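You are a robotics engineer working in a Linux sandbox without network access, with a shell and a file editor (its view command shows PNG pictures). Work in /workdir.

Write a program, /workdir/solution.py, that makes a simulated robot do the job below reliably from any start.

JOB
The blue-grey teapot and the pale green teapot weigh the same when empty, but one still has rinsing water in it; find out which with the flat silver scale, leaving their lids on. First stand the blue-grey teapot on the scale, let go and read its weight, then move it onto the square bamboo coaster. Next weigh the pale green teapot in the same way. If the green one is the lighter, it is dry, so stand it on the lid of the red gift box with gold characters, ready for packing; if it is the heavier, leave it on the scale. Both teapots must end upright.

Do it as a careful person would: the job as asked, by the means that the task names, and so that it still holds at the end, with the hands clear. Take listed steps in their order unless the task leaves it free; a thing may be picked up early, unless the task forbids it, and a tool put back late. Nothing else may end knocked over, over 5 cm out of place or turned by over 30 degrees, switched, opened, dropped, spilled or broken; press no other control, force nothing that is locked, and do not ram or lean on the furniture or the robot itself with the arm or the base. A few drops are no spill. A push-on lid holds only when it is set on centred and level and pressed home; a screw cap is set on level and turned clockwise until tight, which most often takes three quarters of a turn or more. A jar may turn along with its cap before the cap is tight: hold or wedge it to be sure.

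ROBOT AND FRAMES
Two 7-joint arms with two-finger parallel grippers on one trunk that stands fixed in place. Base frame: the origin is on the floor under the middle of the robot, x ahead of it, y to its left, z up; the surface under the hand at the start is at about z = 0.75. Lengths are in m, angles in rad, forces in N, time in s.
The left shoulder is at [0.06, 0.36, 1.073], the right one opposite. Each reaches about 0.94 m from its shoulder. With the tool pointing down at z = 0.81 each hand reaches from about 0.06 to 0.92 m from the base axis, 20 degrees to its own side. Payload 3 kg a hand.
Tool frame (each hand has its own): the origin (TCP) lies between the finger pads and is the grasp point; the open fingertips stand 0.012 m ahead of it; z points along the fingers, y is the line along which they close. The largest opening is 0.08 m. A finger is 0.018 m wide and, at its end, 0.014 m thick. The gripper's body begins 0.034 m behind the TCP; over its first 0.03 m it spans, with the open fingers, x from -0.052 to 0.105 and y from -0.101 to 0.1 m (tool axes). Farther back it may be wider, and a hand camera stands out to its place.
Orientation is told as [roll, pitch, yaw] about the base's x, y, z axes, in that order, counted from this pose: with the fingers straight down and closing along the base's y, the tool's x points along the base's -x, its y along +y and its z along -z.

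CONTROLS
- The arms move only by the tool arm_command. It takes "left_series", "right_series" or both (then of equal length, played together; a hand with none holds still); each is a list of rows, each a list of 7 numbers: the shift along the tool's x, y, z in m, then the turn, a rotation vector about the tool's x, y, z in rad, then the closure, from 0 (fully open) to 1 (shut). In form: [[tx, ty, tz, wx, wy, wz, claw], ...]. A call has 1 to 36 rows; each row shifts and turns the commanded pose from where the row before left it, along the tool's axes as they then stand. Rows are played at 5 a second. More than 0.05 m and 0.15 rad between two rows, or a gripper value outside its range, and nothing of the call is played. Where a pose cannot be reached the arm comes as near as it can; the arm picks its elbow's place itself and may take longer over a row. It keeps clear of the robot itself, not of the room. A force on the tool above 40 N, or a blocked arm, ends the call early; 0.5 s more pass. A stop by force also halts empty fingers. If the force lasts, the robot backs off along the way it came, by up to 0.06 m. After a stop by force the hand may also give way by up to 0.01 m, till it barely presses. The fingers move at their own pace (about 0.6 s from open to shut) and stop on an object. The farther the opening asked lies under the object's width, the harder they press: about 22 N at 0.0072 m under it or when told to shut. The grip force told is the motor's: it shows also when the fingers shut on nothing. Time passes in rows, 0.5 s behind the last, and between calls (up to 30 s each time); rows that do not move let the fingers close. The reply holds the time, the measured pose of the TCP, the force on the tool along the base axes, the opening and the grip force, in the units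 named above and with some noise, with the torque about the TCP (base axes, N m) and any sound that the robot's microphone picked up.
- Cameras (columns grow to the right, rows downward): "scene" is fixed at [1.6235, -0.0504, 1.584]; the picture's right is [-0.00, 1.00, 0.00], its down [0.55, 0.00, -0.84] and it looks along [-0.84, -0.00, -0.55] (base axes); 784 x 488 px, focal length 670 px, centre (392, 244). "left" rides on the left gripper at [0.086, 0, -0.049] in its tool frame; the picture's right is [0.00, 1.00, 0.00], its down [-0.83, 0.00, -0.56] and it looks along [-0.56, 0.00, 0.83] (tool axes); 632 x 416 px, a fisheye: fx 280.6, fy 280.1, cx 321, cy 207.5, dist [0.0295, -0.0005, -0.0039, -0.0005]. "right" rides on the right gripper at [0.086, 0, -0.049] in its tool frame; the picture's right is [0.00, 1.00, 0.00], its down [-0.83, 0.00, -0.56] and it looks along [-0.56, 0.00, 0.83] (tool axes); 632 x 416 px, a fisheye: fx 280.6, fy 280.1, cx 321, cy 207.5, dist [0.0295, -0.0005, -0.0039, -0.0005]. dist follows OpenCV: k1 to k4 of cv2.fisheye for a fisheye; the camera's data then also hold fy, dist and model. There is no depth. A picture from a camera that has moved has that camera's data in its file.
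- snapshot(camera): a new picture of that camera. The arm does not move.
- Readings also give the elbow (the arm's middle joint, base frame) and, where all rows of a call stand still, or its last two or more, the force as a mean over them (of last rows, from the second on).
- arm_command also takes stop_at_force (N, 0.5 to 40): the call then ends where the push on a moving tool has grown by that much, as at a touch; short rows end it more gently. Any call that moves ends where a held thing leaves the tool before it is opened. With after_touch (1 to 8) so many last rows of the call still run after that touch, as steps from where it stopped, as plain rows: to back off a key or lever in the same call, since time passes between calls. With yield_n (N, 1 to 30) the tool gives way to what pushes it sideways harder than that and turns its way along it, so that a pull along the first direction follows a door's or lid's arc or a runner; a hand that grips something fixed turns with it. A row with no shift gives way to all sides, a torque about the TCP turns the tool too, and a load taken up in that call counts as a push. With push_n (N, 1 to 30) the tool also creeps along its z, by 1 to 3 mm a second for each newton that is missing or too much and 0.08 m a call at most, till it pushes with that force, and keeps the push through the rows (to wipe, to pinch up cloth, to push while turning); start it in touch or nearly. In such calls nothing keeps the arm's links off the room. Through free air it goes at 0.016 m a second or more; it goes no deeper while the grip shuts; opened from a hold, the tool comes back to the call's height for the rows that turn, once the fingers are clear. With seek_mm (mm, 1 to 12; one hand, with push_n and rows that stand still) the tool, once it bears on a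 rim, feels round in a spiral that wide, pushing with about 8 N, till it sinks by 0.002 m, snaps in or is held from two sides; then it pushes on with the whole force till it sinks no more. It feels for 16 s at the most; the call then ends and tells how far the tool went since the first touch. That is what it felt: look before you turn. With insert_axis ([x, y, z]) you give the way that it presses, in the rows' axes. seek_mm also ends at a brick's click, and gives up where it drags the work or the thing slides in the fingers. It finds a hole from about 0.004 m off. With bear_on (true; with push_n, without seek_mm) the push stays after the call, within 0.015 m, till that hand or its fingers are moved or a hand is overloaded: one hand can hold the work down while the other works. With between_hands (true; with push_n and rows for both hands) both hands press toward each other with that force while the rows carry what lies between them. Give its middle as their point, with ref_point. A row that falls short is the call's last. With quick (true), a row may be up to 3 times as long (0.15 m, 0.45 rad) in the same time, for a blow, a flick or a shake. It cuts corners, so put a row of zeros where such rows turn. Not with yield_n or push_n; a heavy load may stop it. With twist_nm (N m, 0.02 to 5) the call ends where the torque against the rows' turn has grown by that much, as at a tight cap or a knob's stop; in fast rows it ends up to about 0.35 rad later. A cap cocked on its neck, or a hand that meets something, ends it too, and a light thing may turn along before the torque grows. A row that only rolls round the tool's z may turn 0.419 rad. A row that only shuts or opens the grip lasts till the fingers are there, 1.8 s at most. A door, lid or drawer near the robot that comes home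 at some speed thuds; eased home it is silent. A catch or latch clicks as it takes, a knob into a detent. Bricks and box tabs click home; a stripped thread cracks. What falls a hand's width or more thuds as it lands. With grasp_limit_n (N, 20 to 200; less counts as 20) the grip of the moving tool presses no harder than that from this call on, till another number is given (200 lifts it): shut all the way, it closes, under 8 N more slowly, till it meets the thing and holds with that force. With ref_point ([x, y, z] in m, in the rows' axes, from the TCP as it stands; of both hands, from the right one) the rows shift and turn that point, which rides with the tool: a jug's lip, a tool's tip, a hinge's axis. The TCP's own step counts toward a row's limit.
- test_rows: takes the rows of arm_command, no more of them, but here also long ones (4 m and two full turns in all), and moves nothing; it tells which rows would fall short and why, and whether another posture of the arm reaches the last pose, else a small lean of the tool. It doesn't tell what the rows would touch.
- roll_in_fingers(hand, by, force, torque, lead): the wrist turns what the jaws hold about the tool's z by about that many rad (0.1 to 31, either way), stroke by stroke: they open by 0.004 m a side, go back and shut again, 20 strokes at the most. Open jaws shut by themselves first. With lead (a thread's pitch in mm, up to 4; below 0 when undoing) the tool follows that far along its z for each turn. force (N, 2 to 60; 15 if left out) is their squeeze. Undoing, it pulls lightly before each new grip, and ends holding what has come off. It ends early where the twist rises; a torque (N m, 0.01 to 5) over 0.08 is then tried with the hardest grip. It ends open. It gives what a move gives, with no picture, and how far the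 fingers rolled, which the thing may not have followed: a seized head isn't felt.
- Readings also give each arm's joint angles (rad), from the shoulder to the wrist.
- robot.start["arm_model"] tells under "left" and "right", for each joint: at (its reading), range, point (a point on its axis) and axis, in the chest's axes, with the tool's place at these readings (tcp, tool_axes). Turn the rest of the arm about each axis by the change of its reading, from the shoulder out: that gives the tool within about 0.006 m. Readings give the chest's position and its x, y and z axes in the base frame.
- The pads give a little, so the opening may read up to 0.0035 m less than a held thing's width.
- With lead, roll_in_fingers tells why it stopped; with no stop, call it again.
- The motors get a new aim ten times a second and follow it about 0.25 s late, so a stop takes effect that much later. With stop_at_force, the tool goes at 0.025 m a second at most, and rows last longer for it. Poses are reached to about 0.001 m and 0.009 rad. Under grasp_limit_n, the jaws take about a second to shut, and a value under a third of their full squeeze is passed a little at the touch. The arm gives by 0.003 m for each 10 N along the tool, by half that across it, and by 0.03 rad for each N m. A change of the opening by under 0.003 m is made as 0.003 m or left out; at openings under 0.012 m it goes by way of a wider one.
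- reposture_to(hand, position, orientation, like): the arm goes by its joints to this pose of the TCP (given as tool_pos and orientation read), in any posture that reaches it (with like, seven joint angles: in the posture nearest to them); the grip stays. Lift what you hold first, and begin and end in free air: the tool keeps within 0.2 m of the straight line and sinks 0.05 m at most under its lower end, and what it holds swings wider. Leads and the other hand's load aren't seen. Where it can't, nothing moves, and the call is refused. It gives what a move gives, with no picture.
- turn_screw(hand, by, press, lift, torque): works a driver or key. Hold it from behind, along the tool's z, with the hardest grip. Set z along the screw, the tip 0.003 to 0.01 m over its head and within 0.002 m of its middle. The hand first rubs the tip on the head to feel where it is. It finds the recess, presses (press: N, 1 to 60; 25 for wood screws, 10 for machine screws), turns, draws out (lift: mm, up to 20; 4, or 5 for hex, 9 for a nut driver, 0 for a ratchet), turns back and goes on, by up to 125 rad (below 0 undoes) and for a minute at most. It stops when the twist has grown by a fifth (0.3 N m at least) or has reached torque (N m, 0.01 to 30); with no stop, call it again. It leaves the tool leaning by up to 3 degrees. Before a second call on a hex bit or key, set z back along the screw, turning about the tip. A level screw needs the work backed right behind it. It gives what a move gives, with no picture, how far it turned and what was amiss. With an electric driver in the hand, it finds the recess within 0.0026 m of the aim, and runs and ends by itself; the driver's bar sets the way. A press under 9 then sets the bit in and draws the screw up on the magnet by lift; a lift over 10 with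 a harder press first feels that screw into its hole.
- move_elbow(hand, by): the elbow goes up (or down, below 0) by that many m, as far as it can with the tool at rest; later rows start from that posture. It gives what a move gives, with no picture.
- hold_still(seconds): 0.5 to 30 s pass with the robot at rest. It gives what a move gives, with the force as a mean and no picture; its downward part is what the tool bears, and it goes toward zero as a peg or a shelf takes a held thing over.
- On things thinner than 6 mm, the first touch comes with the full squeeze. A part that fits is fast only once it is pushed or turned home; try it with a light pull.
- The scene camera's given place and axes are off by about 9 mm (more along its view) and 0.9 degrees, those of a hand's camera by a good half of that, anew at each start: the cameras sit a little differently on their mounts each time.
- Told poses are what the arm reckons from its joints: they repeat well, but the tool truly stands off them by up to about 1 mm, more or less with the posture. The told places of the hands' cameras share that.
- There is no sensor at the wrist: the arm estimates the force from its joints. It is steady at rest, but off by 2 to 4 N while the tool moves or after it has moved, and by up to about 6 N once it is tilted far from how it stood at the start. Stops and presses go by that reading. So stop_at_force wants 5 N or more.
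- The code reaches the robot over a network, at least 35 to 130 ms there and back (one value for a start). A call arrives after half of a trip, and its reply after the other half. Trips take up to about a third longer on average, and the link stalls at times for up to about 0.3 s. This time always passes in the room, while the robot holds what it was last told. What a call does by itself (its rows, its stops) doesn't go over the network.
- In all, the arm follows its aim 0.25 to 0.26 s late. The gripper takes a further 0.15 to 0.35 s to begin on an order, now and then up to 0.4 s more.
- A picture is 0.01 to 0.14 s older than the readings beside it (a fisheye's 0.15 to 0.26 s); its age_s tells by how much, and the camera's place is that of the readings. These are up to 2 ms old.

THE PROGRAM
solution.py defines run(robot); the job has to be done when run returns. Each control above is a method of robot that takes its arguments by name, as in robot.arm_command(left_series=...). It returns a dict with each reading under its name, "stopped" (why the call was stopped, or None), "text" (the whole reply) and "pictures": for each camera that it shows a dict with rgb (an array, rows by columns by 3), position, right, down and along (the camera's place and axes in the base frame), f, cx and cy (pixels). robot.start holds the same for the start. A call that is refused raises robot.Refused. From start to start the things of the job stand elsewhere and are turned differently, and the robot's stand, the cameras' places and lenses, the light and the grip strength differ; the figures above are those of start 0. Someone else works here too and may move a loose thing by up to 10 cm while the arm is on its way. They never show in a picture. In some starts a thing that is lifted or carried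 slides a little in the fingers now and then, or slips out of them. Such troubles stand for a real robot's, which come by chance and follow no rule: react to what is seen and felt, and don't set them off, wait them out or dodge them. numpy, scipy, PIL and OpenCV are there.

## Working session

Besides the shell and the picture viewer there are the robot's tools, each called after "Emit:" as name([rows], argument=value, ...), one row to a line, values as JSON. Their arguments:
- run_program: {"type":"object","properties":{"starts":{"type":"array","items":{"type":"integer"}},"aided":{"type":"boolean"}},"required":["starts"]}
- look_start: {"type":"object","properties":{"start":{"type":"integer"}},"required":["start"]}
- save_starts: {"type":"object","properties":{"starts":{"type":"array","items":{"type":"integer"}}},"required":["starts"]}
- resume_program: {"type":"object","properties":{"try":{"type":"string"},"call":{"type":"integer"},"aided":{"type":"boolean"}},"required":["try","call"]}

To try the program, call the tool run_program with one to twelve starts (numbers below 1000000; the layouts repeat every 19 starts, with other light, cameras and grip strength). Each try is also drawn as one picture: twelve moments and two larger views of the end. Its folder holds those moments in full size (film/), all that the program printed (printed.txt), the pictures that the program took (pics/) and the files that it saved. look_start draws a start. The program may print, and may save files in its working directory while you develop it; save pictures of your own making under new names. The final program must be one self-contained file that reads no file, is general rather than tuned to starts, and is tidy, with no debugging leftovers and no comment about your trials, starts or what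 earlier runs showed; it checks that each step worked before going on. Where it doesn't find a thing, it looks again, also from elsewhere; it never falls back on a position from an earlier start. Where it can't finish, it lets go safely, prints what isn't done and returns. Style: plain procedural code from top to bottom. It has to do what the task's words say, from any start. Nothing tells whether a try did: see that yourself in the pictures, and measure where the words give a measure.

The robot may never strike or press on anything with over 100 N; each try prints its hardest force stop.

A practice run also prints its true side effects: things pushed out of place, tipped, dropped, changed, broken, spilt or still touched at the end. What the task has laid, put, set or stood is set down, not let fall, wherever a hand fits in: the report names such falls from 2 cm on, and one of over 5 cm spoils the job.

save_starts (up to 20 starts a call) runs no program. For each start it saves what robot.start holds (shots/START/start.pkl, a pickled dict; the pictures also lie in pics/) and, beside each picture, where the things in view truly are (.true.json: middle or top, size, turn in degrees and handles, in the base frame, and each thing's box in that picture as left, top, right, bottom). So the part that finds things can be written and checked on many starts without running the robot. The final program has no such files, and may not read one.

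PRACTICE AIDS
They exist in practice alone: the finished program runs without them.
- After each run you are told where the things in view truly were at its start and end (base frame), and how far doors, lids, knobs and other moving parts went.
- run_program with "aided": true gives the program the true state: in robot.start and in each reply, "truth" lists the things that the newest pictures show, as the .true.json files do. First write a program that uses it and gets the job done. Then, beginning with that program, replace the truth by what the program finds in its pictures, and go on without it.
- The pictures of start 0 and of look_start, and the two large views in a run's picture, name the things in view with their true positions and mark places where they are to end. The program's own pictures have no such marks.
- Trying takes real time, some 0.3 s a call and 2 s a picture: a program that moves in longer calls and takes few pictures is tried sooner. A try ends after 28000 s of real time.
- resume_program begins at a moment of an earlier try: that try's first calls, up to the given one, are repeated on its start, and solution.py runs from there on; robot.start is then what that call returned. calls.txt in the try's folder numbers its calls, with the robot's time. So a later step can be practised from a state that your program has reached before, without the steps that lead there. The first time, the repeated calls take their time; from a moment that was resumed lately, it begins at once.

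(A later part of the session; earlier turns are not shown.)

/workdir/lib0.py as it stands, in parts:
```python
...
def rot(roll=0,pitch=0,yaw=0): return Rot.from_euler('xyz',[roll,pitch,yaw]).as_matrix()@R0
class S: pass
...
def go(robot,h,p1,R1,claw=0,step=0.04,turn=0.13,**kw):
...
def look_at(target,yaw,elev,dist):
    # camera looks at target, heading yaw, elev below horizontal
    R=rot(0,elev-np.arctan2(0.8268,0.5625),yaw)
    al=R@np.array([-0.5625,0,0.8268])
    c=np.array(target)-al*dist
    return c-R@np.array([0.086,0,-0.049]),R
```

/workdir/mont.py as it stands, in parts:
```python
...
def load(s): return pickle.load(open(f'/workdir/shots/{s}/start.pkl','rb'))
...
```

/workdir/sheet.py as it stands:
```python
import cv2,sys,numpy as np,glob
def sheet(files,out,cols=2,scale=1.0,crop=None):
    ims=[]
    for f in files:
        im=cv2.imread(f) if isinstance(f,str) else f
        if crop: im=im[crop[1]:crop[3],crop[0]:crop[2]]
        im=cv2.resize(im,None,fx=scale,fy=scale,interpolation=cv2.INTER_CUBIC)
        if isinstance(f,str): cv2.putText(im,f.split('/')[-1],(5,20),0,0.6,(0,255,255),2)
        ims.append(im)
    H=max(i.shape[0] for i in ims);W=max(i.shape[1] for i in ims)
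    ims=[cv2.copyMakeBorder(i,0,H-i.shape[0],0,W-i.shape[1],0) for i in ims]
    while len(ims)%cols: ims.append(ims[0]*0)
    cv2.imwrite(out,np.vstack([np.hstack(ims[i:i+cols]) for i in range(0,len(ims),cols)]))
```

```bash
cd /workdir; cp runs/003_start2/views.pkl views3.pkl; cut -c1-330 runs/003_start2/printed.txt | head -70; python3 -c "
from sheet import *
f=sorted(glob.glob('runs/003_start2/pics/*left.png'))[1:];print(f)
sheet(f,'v/a.png',3,2.2,(200,90,440,300))
f=sorted(glob.glob('runs/003_start2/pics/*right.png'))[1:];print(f)
sheet(f,'v/b.png',2,1.2)
"
```

```text
go right [ 0.55 -0.1   1.  ] -> [ 0.5499 -0.0995  1.0006] [-0.001, 0.0, -0.001] F [1.3, -0.6, 0.9] M [0.08, 0.24, -0.05] w 0.08 0.1 None []
[0.54978411 0.17111272 1.0735422 ]
go left [0.5498 0.1711 1.0735] -> [0.5496 0.1713 1.0743] [0.01, -0.977, -1.578] F [-2.0, 1.1, 1.5] M [0.34, -0.21, 0.07] w 0.08 0.1 None []
go right [ 0.55 -0.1   1.  ] -> [ 0.5505 -0.1006  1.0001] [0.002, 0.002, 1.571] F [1.6, 0.6, -0.8] M [-0.04, 0.32, -0.07] w 0.08 0.0 None []
go right [ 0.55 -0.1   1.  ] -> [ 0.5498 -0.0998  1.    ] [-0.005, -0.002, 1.569] F [1.1, -0.4, -0.8] M [0.08, 0.22, -0.05] w 0.0 31.5 None []
go right [ 0.55 -0.1   1.  ] -> [ 0.5501 -0.1001  0.9996] [-0.003, 0.0, -0.007] F [1.0, 1.2, 1.2] M [-0.08, 0.28, 0.08] w 0.0 31.8 None []
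go right [ 0.55 -0.1   1.  ] -> [ 0.55   -0.0998  0.9995] [-0.002, 0.005, -1.566] F [2.3, 0.5, -0.5] M [-0.15, 0.32, 0.06] w 0.04 0.0 None []
go right [ 0.55 -0.3   1.  ] -> [ 0.5498 -0.2999  1.0007] [0.002, -0.002, 0.005] F [1.1, 0.3, -0.6] M [0.06, 0.26, 0.09] w 0.08 0.0 None []
clock: 21.1
left_tool_pos: [0.5498, 0.1718, 1.0739]
left_orientation: [0.005, -0.977, -1.571]
left_force: [-1.1, 1.2, 1.2]
left_moment: [0.02, -0.04, 0.13]
left_gripper_width: 0.08
left_grasp_force: 0.0
left_joint angles: [0.267, -0.073, -0.162, 2.297, 1.121, 1.138, -2.094]
left_elbow: [0.1191, 0.358, 1.3939]
right_tool_pos: [0.5498, -0.2999, 1.0007]
right_orientation: [0.002, -0.002, 0.005]
right_force: [1.1, 0.3, -0.6]
right_moment: [0.06, 0.26, 0.09]
right_gripper_width: 0.08
right_grasp_force: 0.0
right_joint angles: [0.15, -0.072, -0.028, 2.349, 0.0, 0.864, 0.117]
right_elbow: [0.1188, -0.353, 1.3939]
right joints allow a turn about the tool's z of: [1.92, -3.665]
chest position: [0.0001, -0.0, 1.0731]
chest axes: [[1.0, 0.0, 0.0], [0.0, 1.0, 0.0], [0.0, 0.0, 1.0]]
3.14 0.82 0 every row is in reach
3.14 0.82 0.2 every row is in reach
3.14 0.82 0.35 every row is in reach
3.14 0.86 0 every row is in reach
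3.14 0.86 0.2 every row is in reach
3.14 0.86 0.35 every row is in reach
3.14 0.88 0 right hand would fall short: row 2 (row 2: the arm is stretched; short by 0.02 m and 0.087 rad; no clear posture reaches the last pose from here; it does with the tool turned by [0.0, -0.524, 0.0] rad about the base axes)
3.14 0.88 0.2 every row is in reach
3.14 0.88 0.35 every row is in reach
3.14 0.91 0 right hand would fall short: row 2 (row 2: the arm is stretched; short by 0.052 m and 0.227 rad; no clear posture reaches the last pose from here)
3.14 0.91 0.2 right hand would fall short: row 2 (row 2: the arm is stretched; short by 0.014 m and 0.052 rad; no clear posture reaches the last pose from here)
3.14 0.91 0.35 every row is in reach
-3.14 0.82 0 right hand would fall short: row 2 (row 2: joint 7 at its end (1 is at the shoulder); short by 0.094 m and 0.559 rad; another posture of the arm reaches the last pose)
-3.14 0.82 0.2 right hand would fall short: row 2 (row 2: joint 7 at its end (1 is at the shoulder); short by 0.084 m and 0.506 rad; another posture of the arm reaches the last pose)
-3.14 0.82 0.35 right hand would fall short: row 2 (row 2: joint 7 at its end (1 is at the shoulder); short by 0.073 m and 0.436 rad; another posture of the arm reaches the last pose)
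-3.14 0.86 0 right hand would fall short: row 2 (row 2: joint 7 at its end (1 is at the shoulder); short by 0.113 m and 0.593 rad; another posture of the arm reaches the last pose)
-3.14 0.86 0.2 right hand would fall short: row 2 (row 2: joint 7 at its end (1 is at the shoulder); short by 0.102 m and 0.541 rad; another posture of the arm reaches the last pose)
-3.14 0.86 0.35 right hand would fall short: row 2 (row 2: joint 7 at its end (1 is at the shoulder); short by 0.09 m and 0.471 rad; another posture of the arm reaches the last pose)
-3.14 0.88 0 right hand would fall short: row 2 (row 2: joint 7 at its end (1 is at the shoulder); short by 0.122 m and 0.611 rad; no clear posture reaches the last pose from here; it does with the tool turned by [0.0, -0.524, 0.0] rad about the base axes)
-3.14 0.88 0.2 right hand would fall short: row 2 (row 2: joint 7 at its end (1 is at the shoulder); short by 0.112 m and 0.559 rad; another posture of the arm reaches the last pose)
-3.14 0.88 0.35 right hand would fall short: row 2 (row 2: joint 7 at its end (1 is at the shoulder); short by 0.1 m and 0.506 rad; another posture of the arm reaches the last pose)
-3.14 0.91 0 right hand would fall short: row 2 (row 2: joint 7 at its end (1 is at the shoulder); short by 0.14 m and 0.646 rad; no clear posture reaches the last pose from here)
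-3.14 0.91 0.2 right hand would fall short: row 2 (row 2: joint 7 at its end (1 is at the shoulder); short by 0.127 m and 0.593 rad; no clear posture reaches the last pose from here)
-3.14 0.91 0.35 right hand would fall short: row 2 (row 2: joint 7 at its end (1 is at the shoulder); short by 0.115 m and 0.541 rad; another posture of the arm reaches the last pose)
{'stopped': None, 'text': 'right hand would fall short: row 2 (row 2: joint 7 at its end (1 is at the shoulder); short by 0.115 m and 0.541 rad; another posture of the arm reaches the last pose)', 'right hand would fall short': 'row 2 (row 2: joint 7 at its end (1 is at the shoulder); short by 0.115 m and 0.541 rad; another post
['runs/003_start2/pics/003_left.png', 'runs/003_start2/pics/006_left.png', 'runs/003_start2/pics/010_left.png', 'runs/003_start2/pics/013_left.png', 'runs/003_start2/pics/016_left.png']
['runs/003_start2/pics/011_right.png', 'runs/003_start2/pics/017_right.png', 'runs/003_start2/pics/019_right.png']
```

View /workdir/v/a.png

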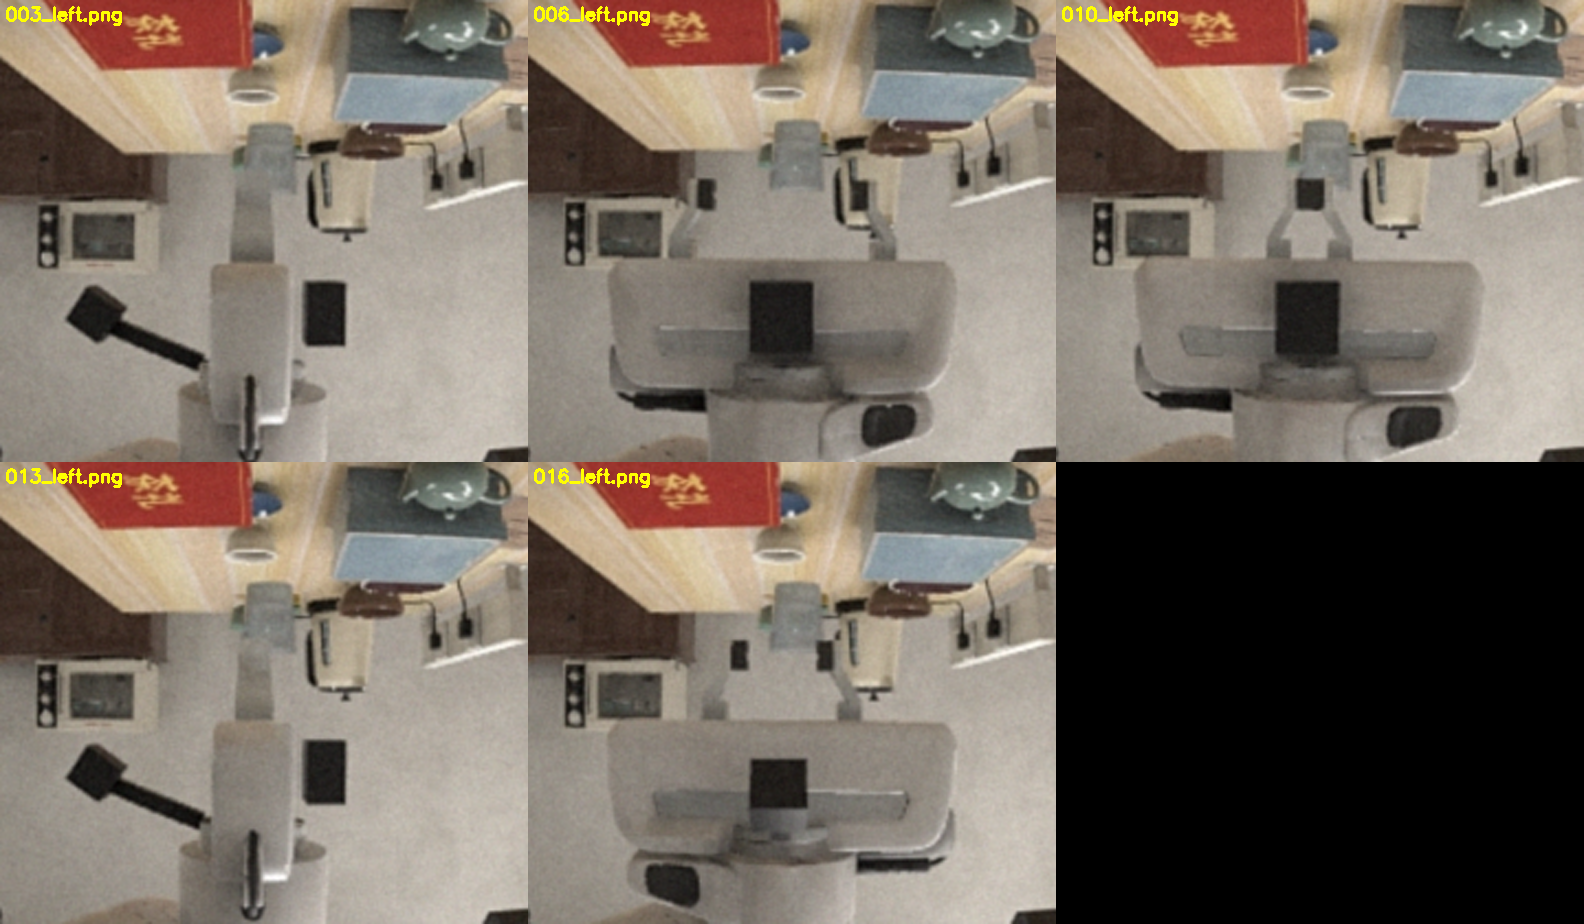

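View /workdir/v/b.png

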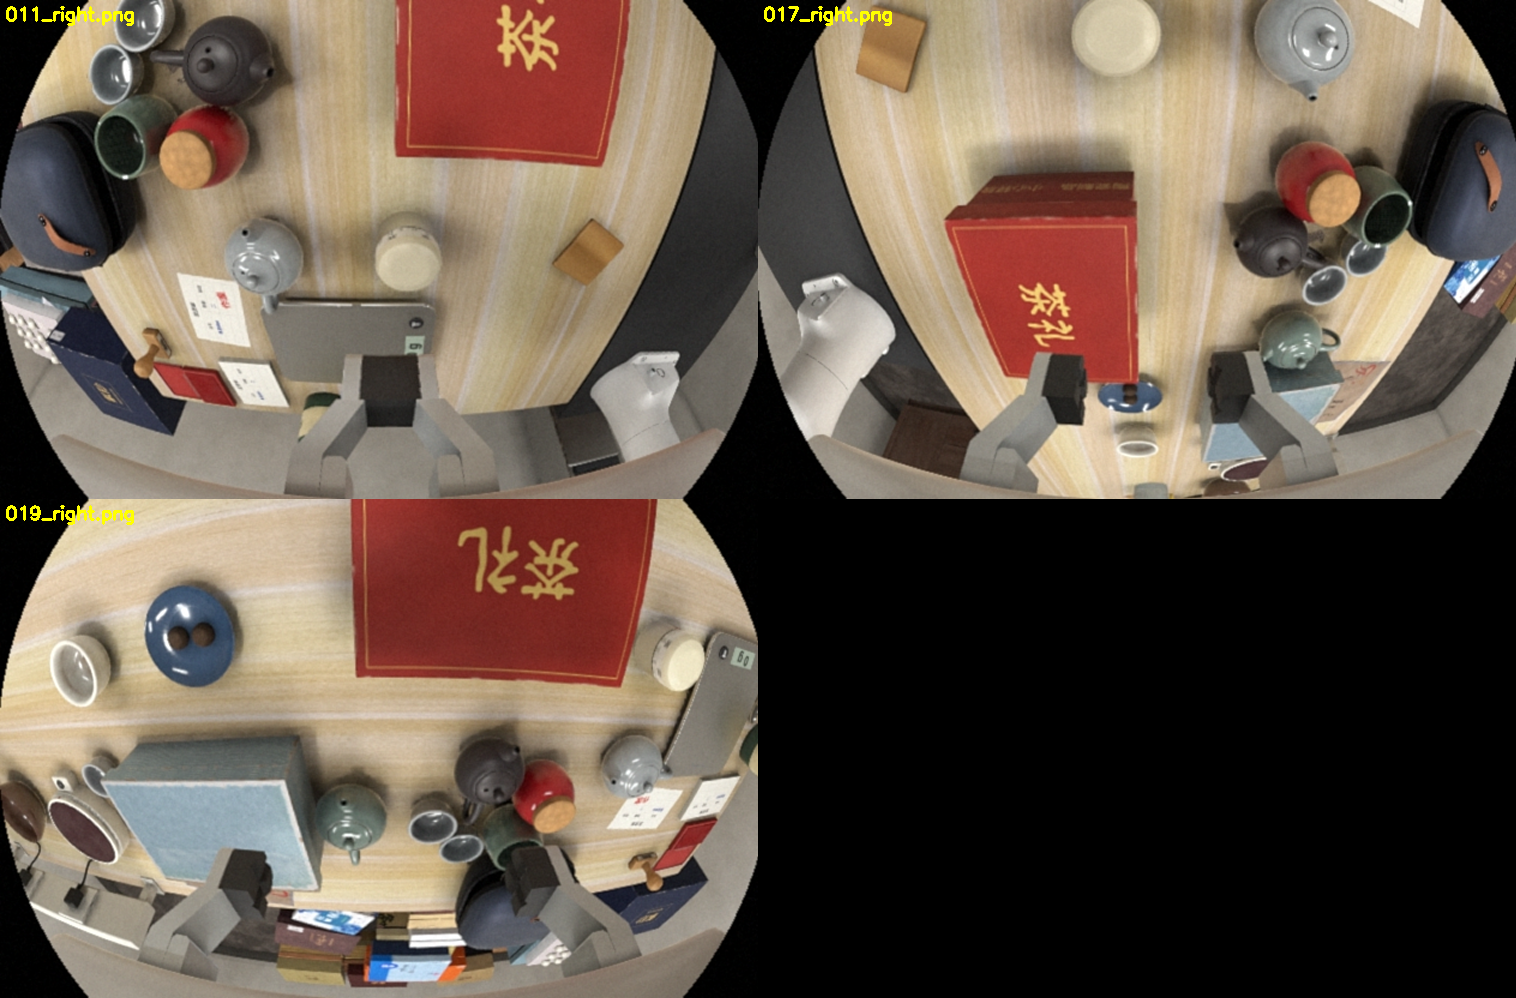

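```bash
cd /workdir; cat > cam.py <<'E'
import numpy as np, cv2
from scipy.spatial.transform import Rotation as Rot
from scipy.optimize import least_squares
def frame(pic,fix=None):
    R=np.array([pic['right'],pic['down'],pic['along']],float).T
    u,_,vt=np.linalg.svd(R);R=u@vt
    c=np.array(pic['position'],float)
    if fix is not None:
        c=c+R@fix[:3];R=R@Rot.from_rotvec(fix[3:6]).as_matrix()
    return c,R
def project(pic,P,fix=None):
    c,R=frame(pic,fix);q=(np.asarray(P,float)-c)@R
    if 'dist' not in pic:
        return np.stack([pic['f']*q[...,0]/q[...,2]+pic['cx'],pic['f']*q[...,1]/q[...,2]+pic['cy']],-1)
    r=np.hypot(q[...,0],q[...,1])+1e-12;t=np.arctan2(r,q[...,2]);k=pic['dist'];t2=t*t
    s=t*(1+t2*(k[0]+t2*(k[1]+t2*(k[2]+t2*k[3]))))/r
    return np.stack([pic['f']*s*q[...,0]+pic['cx'],pic['fy']*s*q[...,1]+pic['cy']],-1)
def rays_cam(pic,uv):
    uv=np.asarray(uv,float)
    x=(uv[...,0]-pic['cx'])/pic['f'];y=(uv[...,1]-pic['cy'])/pic.get('fy',pic['f'])
    if 'dist' not in pic:
        d=np.stack([x,y,np.ones_like(x)],-1);return d/np.linalg.norm(d,axis=-1,keepdims=True)
    td=np.hypot(x,y)+1e-12;t=td.copy();k=pic['dist']
    for _ in range(8):
        t2=t*t;t=td/(1+t2*(k[0]+t2*(k[1]+t2*(k[2]+t2*k[3]))))
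    return np.stack([np.sin(t)*x/td,np.sin(t)*y/td,np.cos(t)],-1)
def on_plane(pic,uv,z,fix=None):
    c,R=frame(pic,fix);d=rays_cam(pic,uv)@R.T
    return c+d*((z-c[2])/d[...,2])[...,None]
def warp(pic,P,fix=None):
    uv=project(pic,P,fix).astype(np.float32)
    return cv2.remap(pic['rgb'],uv[...,0],uv[...,1],cv2.INTER_CUBIC)
def topview(pic,z,x0,x1,y0,y1,res,fix=None):
    X,Y=np.meshgrid(np.arange(x0,x1,res),np.arange(y0,y1,res),indexing='ij')
    return warp(pic,np.stack([X,Y,X*0+z],-1),fix)
E
cat > he.py <<'E'
import pickle,itertools
from cam import *
def calib(pics,verbose=True):
    sift=cv2.SIFT_create(contrastThreshold=0.02);F=[]
    for p in pics:
        g=cv2.cvtColor(p['rgb'],cv2.COLOR_RGB2GRAY);m=np.zeros_like(g);m[:285]=255
        k,d=sift.detectAndCompute(g,m);F.append((rays_cam(p,np.array([x.pt for x in k])),d))
    M=[]
    for i,j in itertools.combinations(range(len(pics)),2):
        mm=[a for a,b in cv2.BFMatcher().knnMatch(F[i][1],F[j][1],2) if a.distance<0.75*b.distance]
        if mm: M.append((i,j,F[i][0][[m.queryIdx for m in mm]],F[j][0][[m.trainIdx for m in mm]]))
    def res(x):
        out=[]
        for i,j,a,b in M:
            ci,Ri=frame(pics[i],x);cj,Rj=frame(pics[j],x)
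            a=a@Ri.T;b=b@Rj.T;t=cj-ci;t/=np.linalg.norm(t)
            na=np.cross(t,a);nb=np.cross(t,b)
            out.append(280*(na*b).sum(1)/np.sqrt((na**2).sum(1)+(nb**2).sum(1)))
        return np.concatenate(out)
    x=np.zeros(6)
    for s in (3,1,0.4):
        r=least_squares(res,x,loss='cauchy',f_scale=s,x_scale=0.005);x=r.x
    e=res(x);J=r.jac
    if verbose: print(len(e),(abs(e)<1).sum(),np.median(abs(e)),np.median(abs(res(x*0))),np.round(x*1000,2),np.round(np.sqrt(np.diag(np.linalg.inv(J.T@J)))*0.4*1000,2))
    return x
if __name__=='__main__':
    V=pickle.load(open('views2.pkl','rb'));out={}
    for h in('left','right'):
        pics=[p for c,p,_ in V if c==h]
        out[h]=calib(pics);calib(pics[::2]);calib(pics[1::2])
    pickle.dump(out,open('fix2.pkl','wb'))
E
python3 he.py
```

```text
1467 458 7.04626698462744 7.581273450308783 [  1.43   2.2   -5.86  -1.92  17.09 -10.65] [0.12 0.16 0.96 0.69 0.65 1.15]
287 39 36.40557109160803 36.55569256029472 [-10.89  -2.99 -21.34 -28.88  61.75  -7.75] [0.58 0.6  1.08 1.86 1.96 2.53]
352 163 1.205826553646912 3.1618710227811766 [ 0.85  4.2  82.73 13.35  5.91 15.88] [0.31 0.55 9.07 2.55 2.49 4.55]
1021 373 4.2286106567501145 4.191803419526698 [ -0.92  -2.86  -7.74 -10.73   4.76   3.94] [0.45 0.6  1.77 1.95 1.79 0.8 ]
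190 36 36.55354420765393 38.40015482279104 [  1.05   0.8   64.86 -20.3   -5.33  -3.96] [0.35 0.31 1.   2.24 1.92 2.85]
231 115 1.0085352842671598 0.9704842005031853 [ 6.41001439e+07  4.92786926e+07 -8.69926983e+08 -3.96780000e+02
 -5.96700000e+01 -3.82400000e+01] [1.83367188e+12 1.40968378e+12 2.48854506e+13 3.79000000e+00
 3.26000000e+00 2.16000000e+00]
```

```bash
cd /workdir; cat > ring.py <<'E'
import pickle
from cam import *
from scipy.ndimage import map_coordinates
from sheet import sheet
V=pickle.load(open('views2.pkl','rb'))
def ringpts(pic,c,r,z,fix):
    res=0.0004;W=0.04
    im=topview(pic,z,c[0]-W,c[0]+W,c[1]-W,c[1]+W,res,fix)
    g=np.log(cv2.cvtColor(im,cv2.COLOR_RGB2GRAY).astype(np.float32)+10)
    d=cv2.morphologyEx(cv2.GaussianBlur(g,(0,0),1),cv2.MORPH_BLACKHAT,cv2.getStructuringElement(cv2.MORPH_ELLIPSE,(9,9)))
    d=np.minimum(d,0.25)
    best=None
    for rr in np.arange(0.021,0.026,0.0004):
        k=np.zeros((141,141),np.float32);cv2.circle(k,(70*16,70*16),int(rr/res*16),1,2,cv2.LINE_8,4);k/=k.sum()
        s=cv2.filter2D(d,-1,k,borderType=cv2.BORDER_CONSTANT);i=np.unravel_index(s.argmax(),s.shape)
        if best is None or s[i]>best[0]: best=(s[i],i,rr)
    _,i,rr=best
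    a=np.linspace(0,2*np.pi,72,endpoint=False);t=np.arange(-4,4.01,0.25)
    R=rr/res+t[None]
    prof=map_coordinates(cv2.GaussianBlur(g,(0,0),0.8),[i[0]+R*np.cos(a)[:,None],i[1]+R*np.sin(a)[:,None]],order=3)
    j=prof.argmin(1);ok=(j>2)&(j<len(t)-3)
    rad=(rr/res+t[j])*res
    P=np.stack([c[0]-W+i[0]*res+rad*np.cos(a),c[1]-W+i[1]*res+rad*np.sin(a),a*0+z],-1)[ok]
    return project(pic,P,fix),im
out={}
for h,c in(('left',(0.68,0.01)),('right',(0.748,-0.34))):
    pics=[p for cc,p,_ in V if cc==h][:8]
    x=np.r_[np.zeros(6),c,0.805,0.0235]
    for it in range(2):
        obs=[ringpts(p,x[6:8],x[9],x[8],x[:6]) for p in pics]
        def res(x):
            return np.concatenate([(np.linalg.norm(on_plane(p,o[0],x[8],x[:6])[:,:2]-x[6:8],axis=1)-x[9])*1000 for p,o in zip(pics,obs)]+[x[:3]/0.004*0.3,x[3:6]/0.007*0.3])
        r=least_squares(res,x,loss='soft_l1',f_scale=0.2,x_scale=0.005);x=r.x
        print(h,np.round(x*1000,2),np.median(abs(r.fun)),np.round(np.sqrt(np.diag(np.linalg.inv(r.jac.T@r.jac)))*300,2))
    out[h]=x
    sheet([o[1][:,:,::-1].copy() for o in obs],f'v/{h}.png',4,1.5)
pickle.dump(out,open('fix2.pkl','wb'))
ims=[]
for h,idx,yaw in(('left',[1,2,3,6],np.pi/2),('right',[3,5,6,2],np.radians(2))):
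    pics=[p for cc,p,_ in V if cc==h];x=out[h]
    for i in idx:
        Z,U=np.meshgrid(np.arange(0.83,0.745,-0.0002),np.arange(-0.07,0.085,0.0002),indexing='ij')
        im=warp(pics[i],np.stack([x[6]+U*np.cos(yaw),x[7]+U*np.sin(yaw),Z],-1),x[:6])[:,:,::-1].copy()
        for u in range(-70,85,10): cv2.line(im,((u+70)*5,0),((u+70)*5,425),(0,255,255),1);cv2.putText(im,str(u),((u+70)*5+2,12),0,0.4,(0,0,255))
        for z in range(750,830,10): cv2.line(im,(0,(830-z)*5),(775,(830-z)*5),(0,255,255),1);cv2.putText(im,str(z),(2,(830-z)*5-2),0,0.4,(0,0,255))
        ims.append(im)
sheet([ims[i] for i in(0,1,4,5)],'v/a.png',2)
E
python3 ring.py
```

```text
left [  1.82   2.29   5.88  -0.87  15.38 -16.93 680.43  11.39 805.83  23.43] 0.30330153727069903 [0.67 0.46 0.95 2.6  3.87 3.88 0.05 0.07 0.21 0.1 ]
left [ 1.8400e+00  2.3400e+00  5.8400e+00 -4.8000e-01  1.5310e+01 -1.7660e+01
  6.8044e+02  1.1400e+01  8.0583e+02  2.3430e+01] 0.31423387059270613 [0.66 0.51 0.94 2.89 3.82 3.9  0.05 0.07 0.21 0.1 ]
right [ 1.6700e+00  5.5000e-01  1.8640e+01 -7.6000e-01 -6.6600e+00  1.0280e+01
  7.4997e+02 -3.3916e+02  8.0598e+02  2.1540e+01] 0.24208972843322782 [0.7  0.48 3.48 2.37 3.47 5.61 0.05 0.05 0.42 0.36]
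right [ 1.5900e+00  4.4000e-01  1.8770e+01 -1.3400e+00 -6.2700e+00  9.0700e+00
  7.4996e+02 -3.3916e+02  8.0596e+02  2.1540e+01] 0.24520513786627576 [0.71 0.51 3.52 2.48 3.52 5.65 0.05 0.05 0.43 0.37]
```

View /workdir/v/a.png

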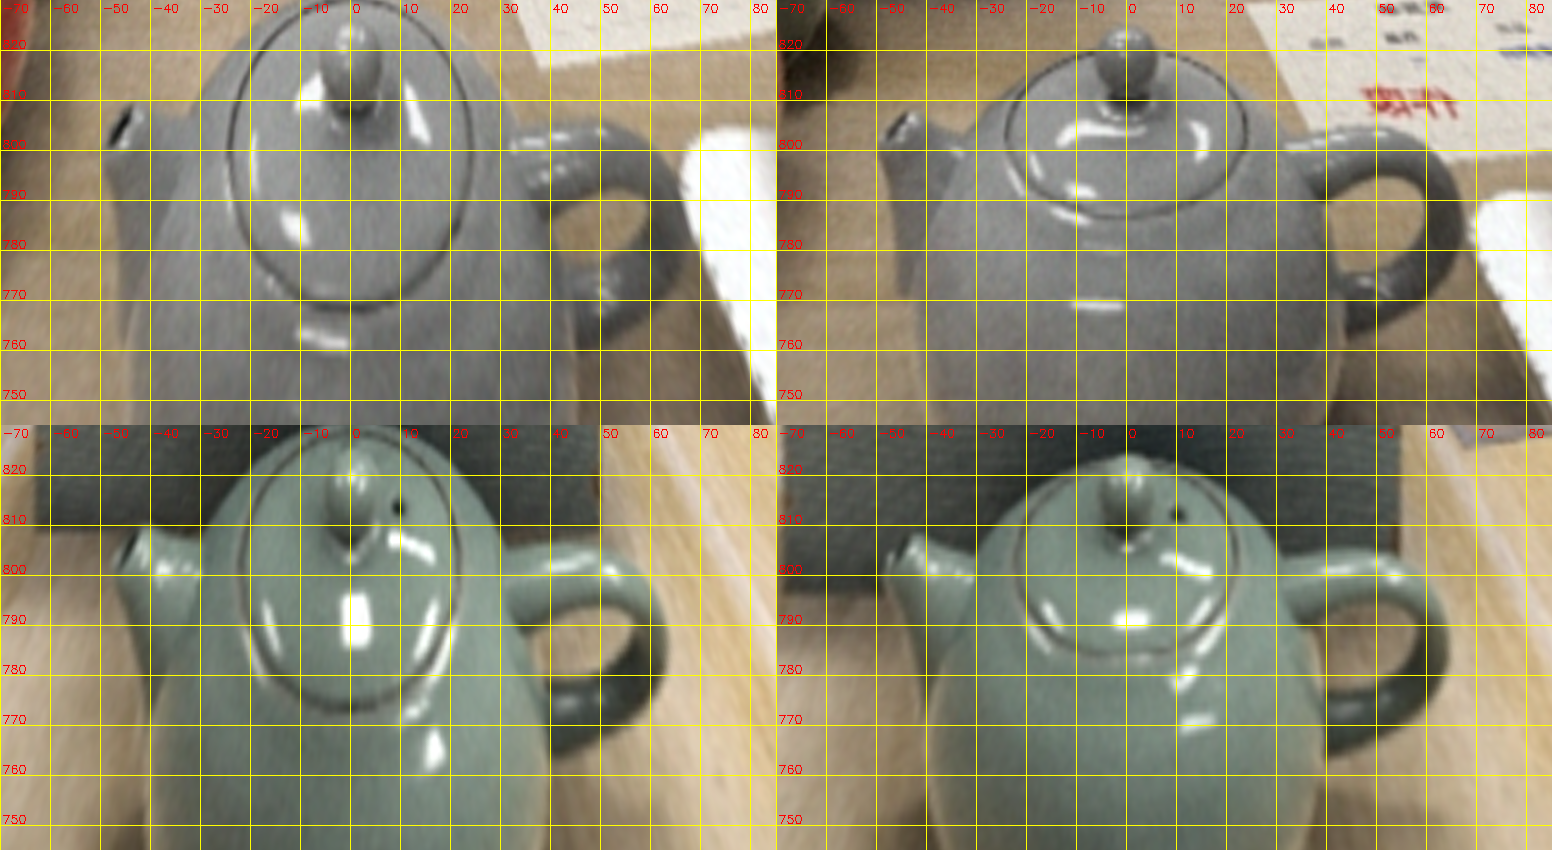

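```bash
cd /workdir; cat >> lib0.py <<'E'
def truth(robot,cam='scene'):
    r=robot.snapshot(camera=cam); S.r=r
    T={}
    for t in r['truth']:
        n=t['name']
        if n=='teapot': n='blue' if t['size'][0]<0.124 else 'green'
        T[n]=t
    return T
def show(robot,n,cam='scene'):
    T=truth(robot,cam); t=T.get(n)
    print('   TRUTH',n,t and (t['centre'],t['yaw'],t['tilt'],t['foot_top_z'],t['handles']))
    return T
def potpose(t):
    a=np.radians(t['yaw']+180); d=np.array([np.cos(a),np.sin(a),0])
    c=np.array(t['centre'])-d*(0.009 if t['size'][0]<0.124 else 0.010); c[2]=t['foot_top_z'][0]
    return c,a
def grasp_pose(c,a,u,h,tilt=0,roll=0):
    d=np.array([np.cos(a),np.sin(a),0])
    R=Rot.from_euler('z',a).as_matrix()@Rot.from_euler('x',roll).as_matrix()@Rot.from_euler('y',-tilt).as_matrix()@rot(0,0,np.pi)
    return c+d*u+[0,0,h],R
def grip(robot,h,claw,n=3,**kw):
    S.r=robot.arm_command(**{h+'_series':[[0,0,0,0,0,0,claw]]*n},**kw)
    print('grip',S.r[h+'_tool_pos'],S.r[h+'_gripper_width'],S.r[h+'_grasp_force'],'F',S.r[h+'_force'],'M',S.r[h+'_moment'],S.r['stopped'],S.r['clock'])
E
cat lib0.py > solution.py; cat >> solution.py <<'E'
def run(robot):
    S.r=robot.start
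    T=truth(robot); 
    h='left'
    c,a=potpose(T['blue'])
    p,R=grasp_pose(c,a,0.056,0.044)
    go(robot,h,p+[0,0,0.08],R,0.5)
    robot.hold_still(seconds=0.5)
    T=show(robot,'blue',h)
    c,a=potpose(T['blue'])
    p,R=grasp_pose(c,a,0.056,0.044)
    go(robot,h,p+[0,0,0.03],R,0.5)
    T=show(robot,'blue',h)
    go(robot,h,p,R,0.5,stop_at_force=8)
    T=show(robot,'blue',h)
    grip(robot,h,1,5)
    show(robot,'blue',h)
    go(robot,h,p+[0,0,0.02],R,1,step=0.005)
    show(robot,'blue',h)
    go(robot,h,p+[0,0,0.06],R,1,step=0.01)
    grip(robot,h,1,10)
    T=show(robot,'blue')
    s=np.array(T['tea scale pan']['top'])
    p,R=grasp_pose(s,a,0.056,0.044)
    go(robot,h,p+[0,0,0.04],R,1,step=0.02)
    show(robot,'blue',h)
    go(robot,h,p+[0,0,-0.005],R,1,step=0.005,stop_at_force=6)
    show(robot,'blue',h)
    grip(robot,h,0.5)
    show(robot,'blue',h)
    go(robot,h,p+[0,0,0.1],R,0.5)
    p,R=look_at(s+[-0.1,0,0],0,1.2,0.2)
    go(robot,h,p,R,0.5); robot.hold_still(seconds=0.5);show(robot,'blue',h)
    go(robot,h,[0.4,0.4,1.05],rot(),0.5)
    h='right'
    go(robot,h,[0.6,-0.3,1.0],rot(0,0,1.57),0.5)
    T=show(robot,'green')
    c,a=potpose(T['green'])
    p,R=grasp_pose(c,a,0.055,0.053)
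    go(robot,h,p+[0,0,0.08],R,0.5)
    T=show(robot,'green',h)
    c,a=potpose(T['green'])
    p,R=grasp_pose(c,a,0.055,0.053)
    go(robot,h,p+[0,0,0.03],R,0.5)
    go(robot,h,p,R,0.5,stop_at_force=8)
    show(robot,'green',h)
    grip(robot,h,1,5)
    show(robot,'green',h)
    go(robot,h,p+[0,0.005,0.02],R,1,step=0.005)
    show(robot,'green',h)
    grip(robot,h,1,10)
    show(robot,'green')
    go(robot,h,p+[0,0.005,-0.005],R,1,step=0.005,stop_at_force=6)
    grip(robot,h,0.5)
    go(robot,h,p+[0,0,0.1],R,0.5)
    show(robot,'green')
E
```

```text
(no output)
```

Emit:
run_program(starts=[2,3], aided=true)

```text
start 2: the program crashed; ended at 0 s after 1 calls; force stops 0; side effects: none; picture: runs/004_start2/film.png
truly, at the start (base frame, m): teapot middle [0.68, 0.019, 0.778], turned -90.0 degrees; tea scale pan top [0.618, 0.17, 0.768], turned -90.0 degrees; bamboo coaster middle [0.301, 0.024, 0.753], turned -29.0 degrees; teapot middle [0.758, -0.34, 0.779], turned -178.0 degrees; small gift box lid middle [0.47, -0.22, 0.837], turned -90.0 degrees; tea tin middle [0.655, 0.35, 0.805], turned -90.0 degrees; tea scale middle [0.6, 0.17, 0.759], turned -90.0 degrees; teaspoon middle [0.545, 0.29, 0.757], turned 0.0 degrees; clay teapot lid middle [0.681, -0.188, 0.807], turned -90.0 degrees; small gift box middle [0.47, -0.22, 0.798], turned -90.0 degrees; cork stopper middle [0.709, -0.117, 0.816], turned -90.0 degrees; tea scale tare button middle [0.514, 0.115, 0.769], slid to -0.0 (shut 0.0, open 0.002); clay teapot middle [0.691, -0.19, 0.777], turned 164.0 degrees; order pad middle [0.772, 0.29, 0.755], turned -88.0 degrees; teapot lid middle [0.68, 0.01, 0.81], turned -20.0 degrees; dial middle [0.53, 0.0, 0.798], turned to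 0.0 degrees (shut 0.0, open 355.0)
truly, at the end (base frame, m): teapot middle [0.68, 0.019, 0.778], turned -90.0 degrees; tea scale pan top [0.618, 0.17, 0.768], turned -90.0 degrees; bamboo coaster middle [0.301, 0.024, 0.753], turned -29.0 degrees; teapot middle [0.758, -0.34, 0.779], turned -178.0 degrees; small gift box lid middle [0.47, -0.22, 0.837], turned -90.0 degrees; tea tin middle [0.655, 0.35, 0.805], turned -90.0 degrees; tea scale middle [0.6, 0.17, 0.759], turned -90.0 degrees; teaspoon middle [0.545, 0.29, 0.757], turned 0.0 degrees; clay teapot lid middle [0.681, -0.188, 0.807], turned -90.0 degrees; small gift box middle [0.47, -0.22, 0.798], turned -90.0 degrees; cork stopper middle [0.709, -0.117, 0.816], turned -90.0 degrees; tea scale tare button middle [0.514, 0.115, 0.769], slid to -0.0 (shut 0.0, open 0.002); clay teapot middle [0.691, -0.19, 0.777], turned 164.0 degrees; order pad middle [0.772, 0.29, 0.755], turned -88.0 degrees; teapot lid middle [0.68, 0.01, 0.81], turned -20.0 degrees; dial middle [0.53, 0.0, 0.798], turned to 0.0 degrees (shut 0.0, open 355.0)
truly, parts that move: tea scale tare button slides from 0 (shut) to 2 (open) mm: -0 at the start, -0 to -0 on the way, -0 at the end; dial turns from 0 (shut) to 355 (open) degrees: 0 at the start, 0 to 0 on the way, 0 at the end
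Traceback (most recent call last):
  File "solution.py", line 58, in run
    go(robot,h,p+[0,0,0.08],R,0.5)
    ~~^^^^^^^^^^^^^^^^^^^^^^^^^^^^
  File "solution.py", line 15, in go
    p,R=pose(S.r,h)
        ~~~~^^^^^^^
  File "solution.py", line 6, in pose
    def pose(r,h): return np.array(r[h+'_tool_pos']),rot(*r[h+'_orientation'])
                                   ~^^^^^^^^^^^^^^^
KeyError: 'left_tool_pos'

start 3: the program crashed; ended at 0 s after 1 calls; force stops 0; side effects: none; picture: runs/004_start3/film.png
truly, at the start (base frame, m): teapot middle [0.68, 0.019, 0.778], turned -90.0 degrees; tea scale pan top [0.618, 0.17, 0.768], turned -90.0 degrees; bamboo coaster middle [0.439, -0.016, 0.753], turned 84.0 degrees; teapot middle [0.758, -0.34, 0.779], turned -178.0 degrees; small gift box lid middle [0.47, -0.22, 0.837], turned -90.0 degrees; tea scale tare button middle [0.514, 0.115, 0.769], slid to -0.0 (shut 0.0, open 0.002); dial middle [0.53, 0.0, 0.798], turned to 0.0 degrees (shut 0.0, open 355.0); tea scale middle [0.6, 0.17, 0.759], turned -90.0 degrees; tea timer middle [0.53, 0.0, 0.767], turned -90.0 degrees; teapot lid middle [0.68, 0.01, 0.81], turned -19.0 degrees; teaspoon middle [0.545, 0.29, 0.757], turned 0.0 degrees; teapot lid middle [0.748, -0.34, 0.812], turned -18.0 degrees; clay teapot lid middle [0.681, -0.187, 0.807], turned -90.0 degrees; small gift box middle [0.47, -0.22, 0.798], turned -90.0 degrees; pressed tea button middle [0.53, -0.475, 0.761], turned -90.0 degrees; tea tin middle [0.655, 0.35, 0.805], turned -90.0 degrees
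truly, at the end (base frame, m): teapot middle [0.68, 0.019, 0.778], turned -90.0 degrees; tea scale pan top [0.618, 0.17, 0.768], turned -90.0 degrees; bamboo coaster middle [0.439, -0.016, 0.753], turned 84.0 degrees; teapot middle [0.758, -0.34, 0.779], turned -178.0 degrees; small gift box lid middle [0.47, -0.22, 0.837], turned -90.0 degrees; tea scale tare button middle [0.514, 0.115, 0.769], slid to -0.0 (shut 0.0, open 0.002); dial middle [0.53, 0.0, 0.798], turned to 0.0 degrees (shut 0.0, open 355.0); tea scale middle [0.6, 0.17, 0.759], turned -90.0 degrees; tea timer middle [0.53, 0.0, 0.767], turned -90.0 degrees; teapot lid middle [0.68, 0.01, 0.81], turned -19.0 degrees; teaspoon middle [0.545, 0.29, 0.757], turned 0.0 degrees; teapot lid middle [0.748, -0.34, 0.812], turned -18.0 degrees; clay teapot lid middle [0.681, -0.187, 0.807], turned -90.0 degrees; small gift box middle [0.47, -0.22, 0.798], turned -90.0 degrees; pressed tea button middle [0.53, -0.475, 0.761], turned -90.0 degrees; tea tin middle [0.655, 0.35, 0.805], turned -90.0 degrees
truly, parts that move: tea scale tare button slides from 0 (shut) to 2 (open) mm: -0 at the start, -0 to -0 on the way, -0 at the end; dial turns from 0 (shut) to 355 (open) degrees: 0 at the start, 0 to 0 on the way, 0 at the end
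Traceback (most recent call last):
  File "solution.py", line 58, in run
    go(robot,h,p+[0,0,0.08],R,0.5)
    ~~^^^^^^^^^^^^^^^^^^^^^^^^^^^^
  File "solution.py", line 15, in go
    p,R=pose(S.r,h)
        ~~~~^^^^^^^
  File "solution.py", line 6, in pose
    def pose(r,h): return np.array(r[h+'_tool_pos']),rot(*r[h+'_orientation'])
                                   ~^^^^^^^^^^^^^^^
KeyError: 'left_tool_pos'
```

```bash
cd /workdir; sed -i 's/r=robot.snapshot(camera=cam); S.r=r/r=robot.snapshot(camera=cam)/' lib0.py solution.py
```

```text
(no output)
```

Emit:
run_program(starts=[2], aided=true)

```text
start 2: the program ran to its end; ended at 50 s after 43 calls; force stops 0; side effects: none; picture: runs/005_start2/film.png
truly, at the start (base frame, m): teapot middle [0.68, 0.019, 0.778], turned -90.0 degrees; tea scale pan top [0.618, 0.17, 0.768], turned -90.0 degrees; bamboo coaster middle [0.301, 0.024, 0.753], turned -29.0 degrees; teapot middle [0.758, -0.34, 0.779], turned -178.0 degrees; small gift box lid middle [0.47, -0.22, 0.837], turned -90.0 degrees; tea tin middle [0.655, 0.35, 0.805], turned -90.0 degrees; tea scale middle [0.6, 0.17, 0.759], turned -90.0 degrees; teaspoon middle [0.545, 0.29, 0.757], turned 0.0 degrees; clay teapot lid middle [0.681, -0.188, 0.807], turned -90.0 degrees; small gift box middle [0.47, -0.22, 0.798], turned -90.0 degrees; cork stopper middle [0.709, -0.117, 0.816], turned -90.0 degrees; tea scale tare button middle [0.514, 0.115, 0.769], slid to -0.0 (shut 0.0, open 0.002); clay teapot middle [0.691, -0.19, 0.777], turned 164.0 degrees; order pad middle [0.772, 0.29, 0.755], turned -88.0 degrees; teapot lid middle [0.68, 0.01, 0.81], turned -20.0 degrees; dial middle [0.53, 0.0, 0.798], turned to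 0.0 degrees (shut 0.0, open 355.0)
truly, at the end (base frame, m): teapot middle [0.618, 0.179, 0.796], turned -91.0 degrees; tea scale pan top [0.618, 0.17, 0.768], turned -90.0 degrees; bamboo coaster middle [0.301, 0.024, 0.753], turned -29.0 degrees; teapot middle [0.758, -0.335, 0.779], turned -178.0 degrees; small gift box lid middle [0.47, -0.22, 0.837], turned -90.0 degrees; teapot lid middle [0.749, -0.335, 0.812], turned -18.0 degrees; tea cup middle [0.762, -0.244, 0.767], turned -90.0 degrees; worn gift box lid middle [0.743, -0.503, 0.82], turned -88.0 degrees; chipped tea cup middle [0.806, -0.201, 0.767], turned -90.0 degrees; clay teapot lid middle [0.681, -0.188, 0.807], turned -90.0 degrees; worn gift box middle [0.743, -0.503, 0.789], turned -88.0 degrees; clay teapot middle [0.691, -0.19, 0.777], turned 164.0 degrees; tea jar middle [0.783, -0.137, 0.783], turned -90.0 degrees; cork stopper middle [0.709, -0.117, 0.816], turned -90.0 degrees; tea caddy middle [0.709, -0.117, 0.782], turned -90.0 degrees; travel case lid middle [0.942, -0.092, 0.836], turned to 3.9 degrees (shut 0.0, open 125.0)
truly, parts that move: tea scale tare button slides from 0 (shut) to 2 (open) mm: -0 at the start, -0 to -0 on the way, -0 at the end; dial turns from 0 (shut) to 355 (open) degrees: 0 at the start, 0 to 0 on the way, 0 at the end; travel case lid turns from 0 (shut) to 125 (open) degrees: 3.9 at the start, 3.9 to 3.9 on the way, 3.9 at the end
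 0.1 None []
   TRUTH blue ([0.618, 0.179, 0.796], -91.0, 0, [0.768, 0.824], [[0.618, 0.234, 0.802]])
go left [0.4  0.4  1.05] -> [0.4007 0.4013 1.0486] [-0.005, -0.002, -0.003] F [0.3, -0.2, -0.1] M [0.01, -0.12, -0.08] w 0.04 0.1 None []
go right [ 0.6 -0.3  1. ] -> [ 0.6004 -0.3007  0.9998] [0.003, -0.002, 1.566] F [1.5, 0.2, 0.7] M [-0.03, 0.22, 0.0] w 0.04 0.1 None []
   TRUTH green ([0.758, -0.34, 0.779], -178.0, 0, [0.75, 0.808], [[0.816, -0.337, 0.785]])
go right [ 0.803  -0.3384  0.883 ] -> [ 0.8031 -0.3375  0.8844] [0.0, 0.002, -3.103] F [1.1, 0.2, -0.8] M [0.01, 0.26, -0.07] w 0.04 0.1 None []
   TRUTH green ([0.758, -0.34, 0.779], -178.0, 0, [0.75, 0.808], [[0.816, -0.337, 0.785]])
go right [ 0.803  -0.3384  0.833 ] -> [ 0.8027 -0.3386  0.8327] [0.0, 0.002, -3.105] F [0.8, -0.2, 0.0] M [-0.02, 0.14, 0.01] w 0.04 0.1 None []
go right [ 0.803  -0.3384  0.803 ] -> [ 0.8025 -0.3386  0.8113] [0.002, 0.001, -3.107] F [1.6, -0.4, -0.7] M [0.04, 0.25, 0.0] w 0.04 0.0 stopped in row 1 (right hand): the force on the tool changed by as much as was asked; the commanded pose now lies on the row's line, as far along as the tool got []
   TRUTH green ([0.758, -0.34, 0.779], -178.0, 0, [0.75, 0.808], [[0.816, -0.337, 0.785]])
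grip [0.8026, -0.3387, 0.8113] 0.0088 44.2 F [1.6, -1.4, -0.6] M [-0.01, 0.24, 0.02] None 41.1
   TRUTH green ([0.758, -0.34, 0.779], -178.0, 0, [0.75, 0.808], [[0.816, -0.338, 0.785]])
go right [ 0.803  -0.3334  0.823 ] -> [ 0.8031 -0.3331  0.8232] [0.002, 0.003, -3.107] F [1.2, -0.5, -2.5] M [0.04, 0.17, -0.04] w 0.0088 43.9 None []
   TRUTH green ([0.758, -0.335, 0.791], -178.0, 0, [0.762, 0.82], [[0.817, -0.333, 0.797]])
grip [0.8033, -0.3332, 0.8234] 0.0088 43.9 F [1.1, -0.5, -2.7] M [0.03, 0.16, -0.05] None 45.1
   TRUTH green ([0.759, -0.335, 0.791], -178.0, 0, [0.762, 0.82], [[0.817, -0.333, 0.798]])
go right [ 0.803  -0.3334  0.798 ] -> [ 0.8042 -0.3334  0.8108] [-0.003, -0.007, -3.107] F [0.7, 0.3, -1.5] M [-0.05, 0.07, 0.16] w 0.0088 43.7 stopped in row 5 (right hand): the force on the tool changed by as much as was asked; the commanded pose now lies on the row's line, as far along as the tool got []
grip [0.8034, -0.3338, 0.8108] 0.0398 0.1 F [1.2, 0.2, 0.2] M [-0.07, 0.19, 0.1] None 48.3
go right [ 0.803  -0.3384  0.903 ] -> [ 0.8025 -0.3382  0.9038] [0.002, 0.002, -3.106] F [1.3, 0.3, -0.9] M [-0.06, 0.19, -0.02] w 0.0398 0.0 None []
   TRUTH green ([0.758, -0.335, 0.779], -178.0, 0, [0.75, 0.808], [[0.817, -0.333, 0.785]])
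```

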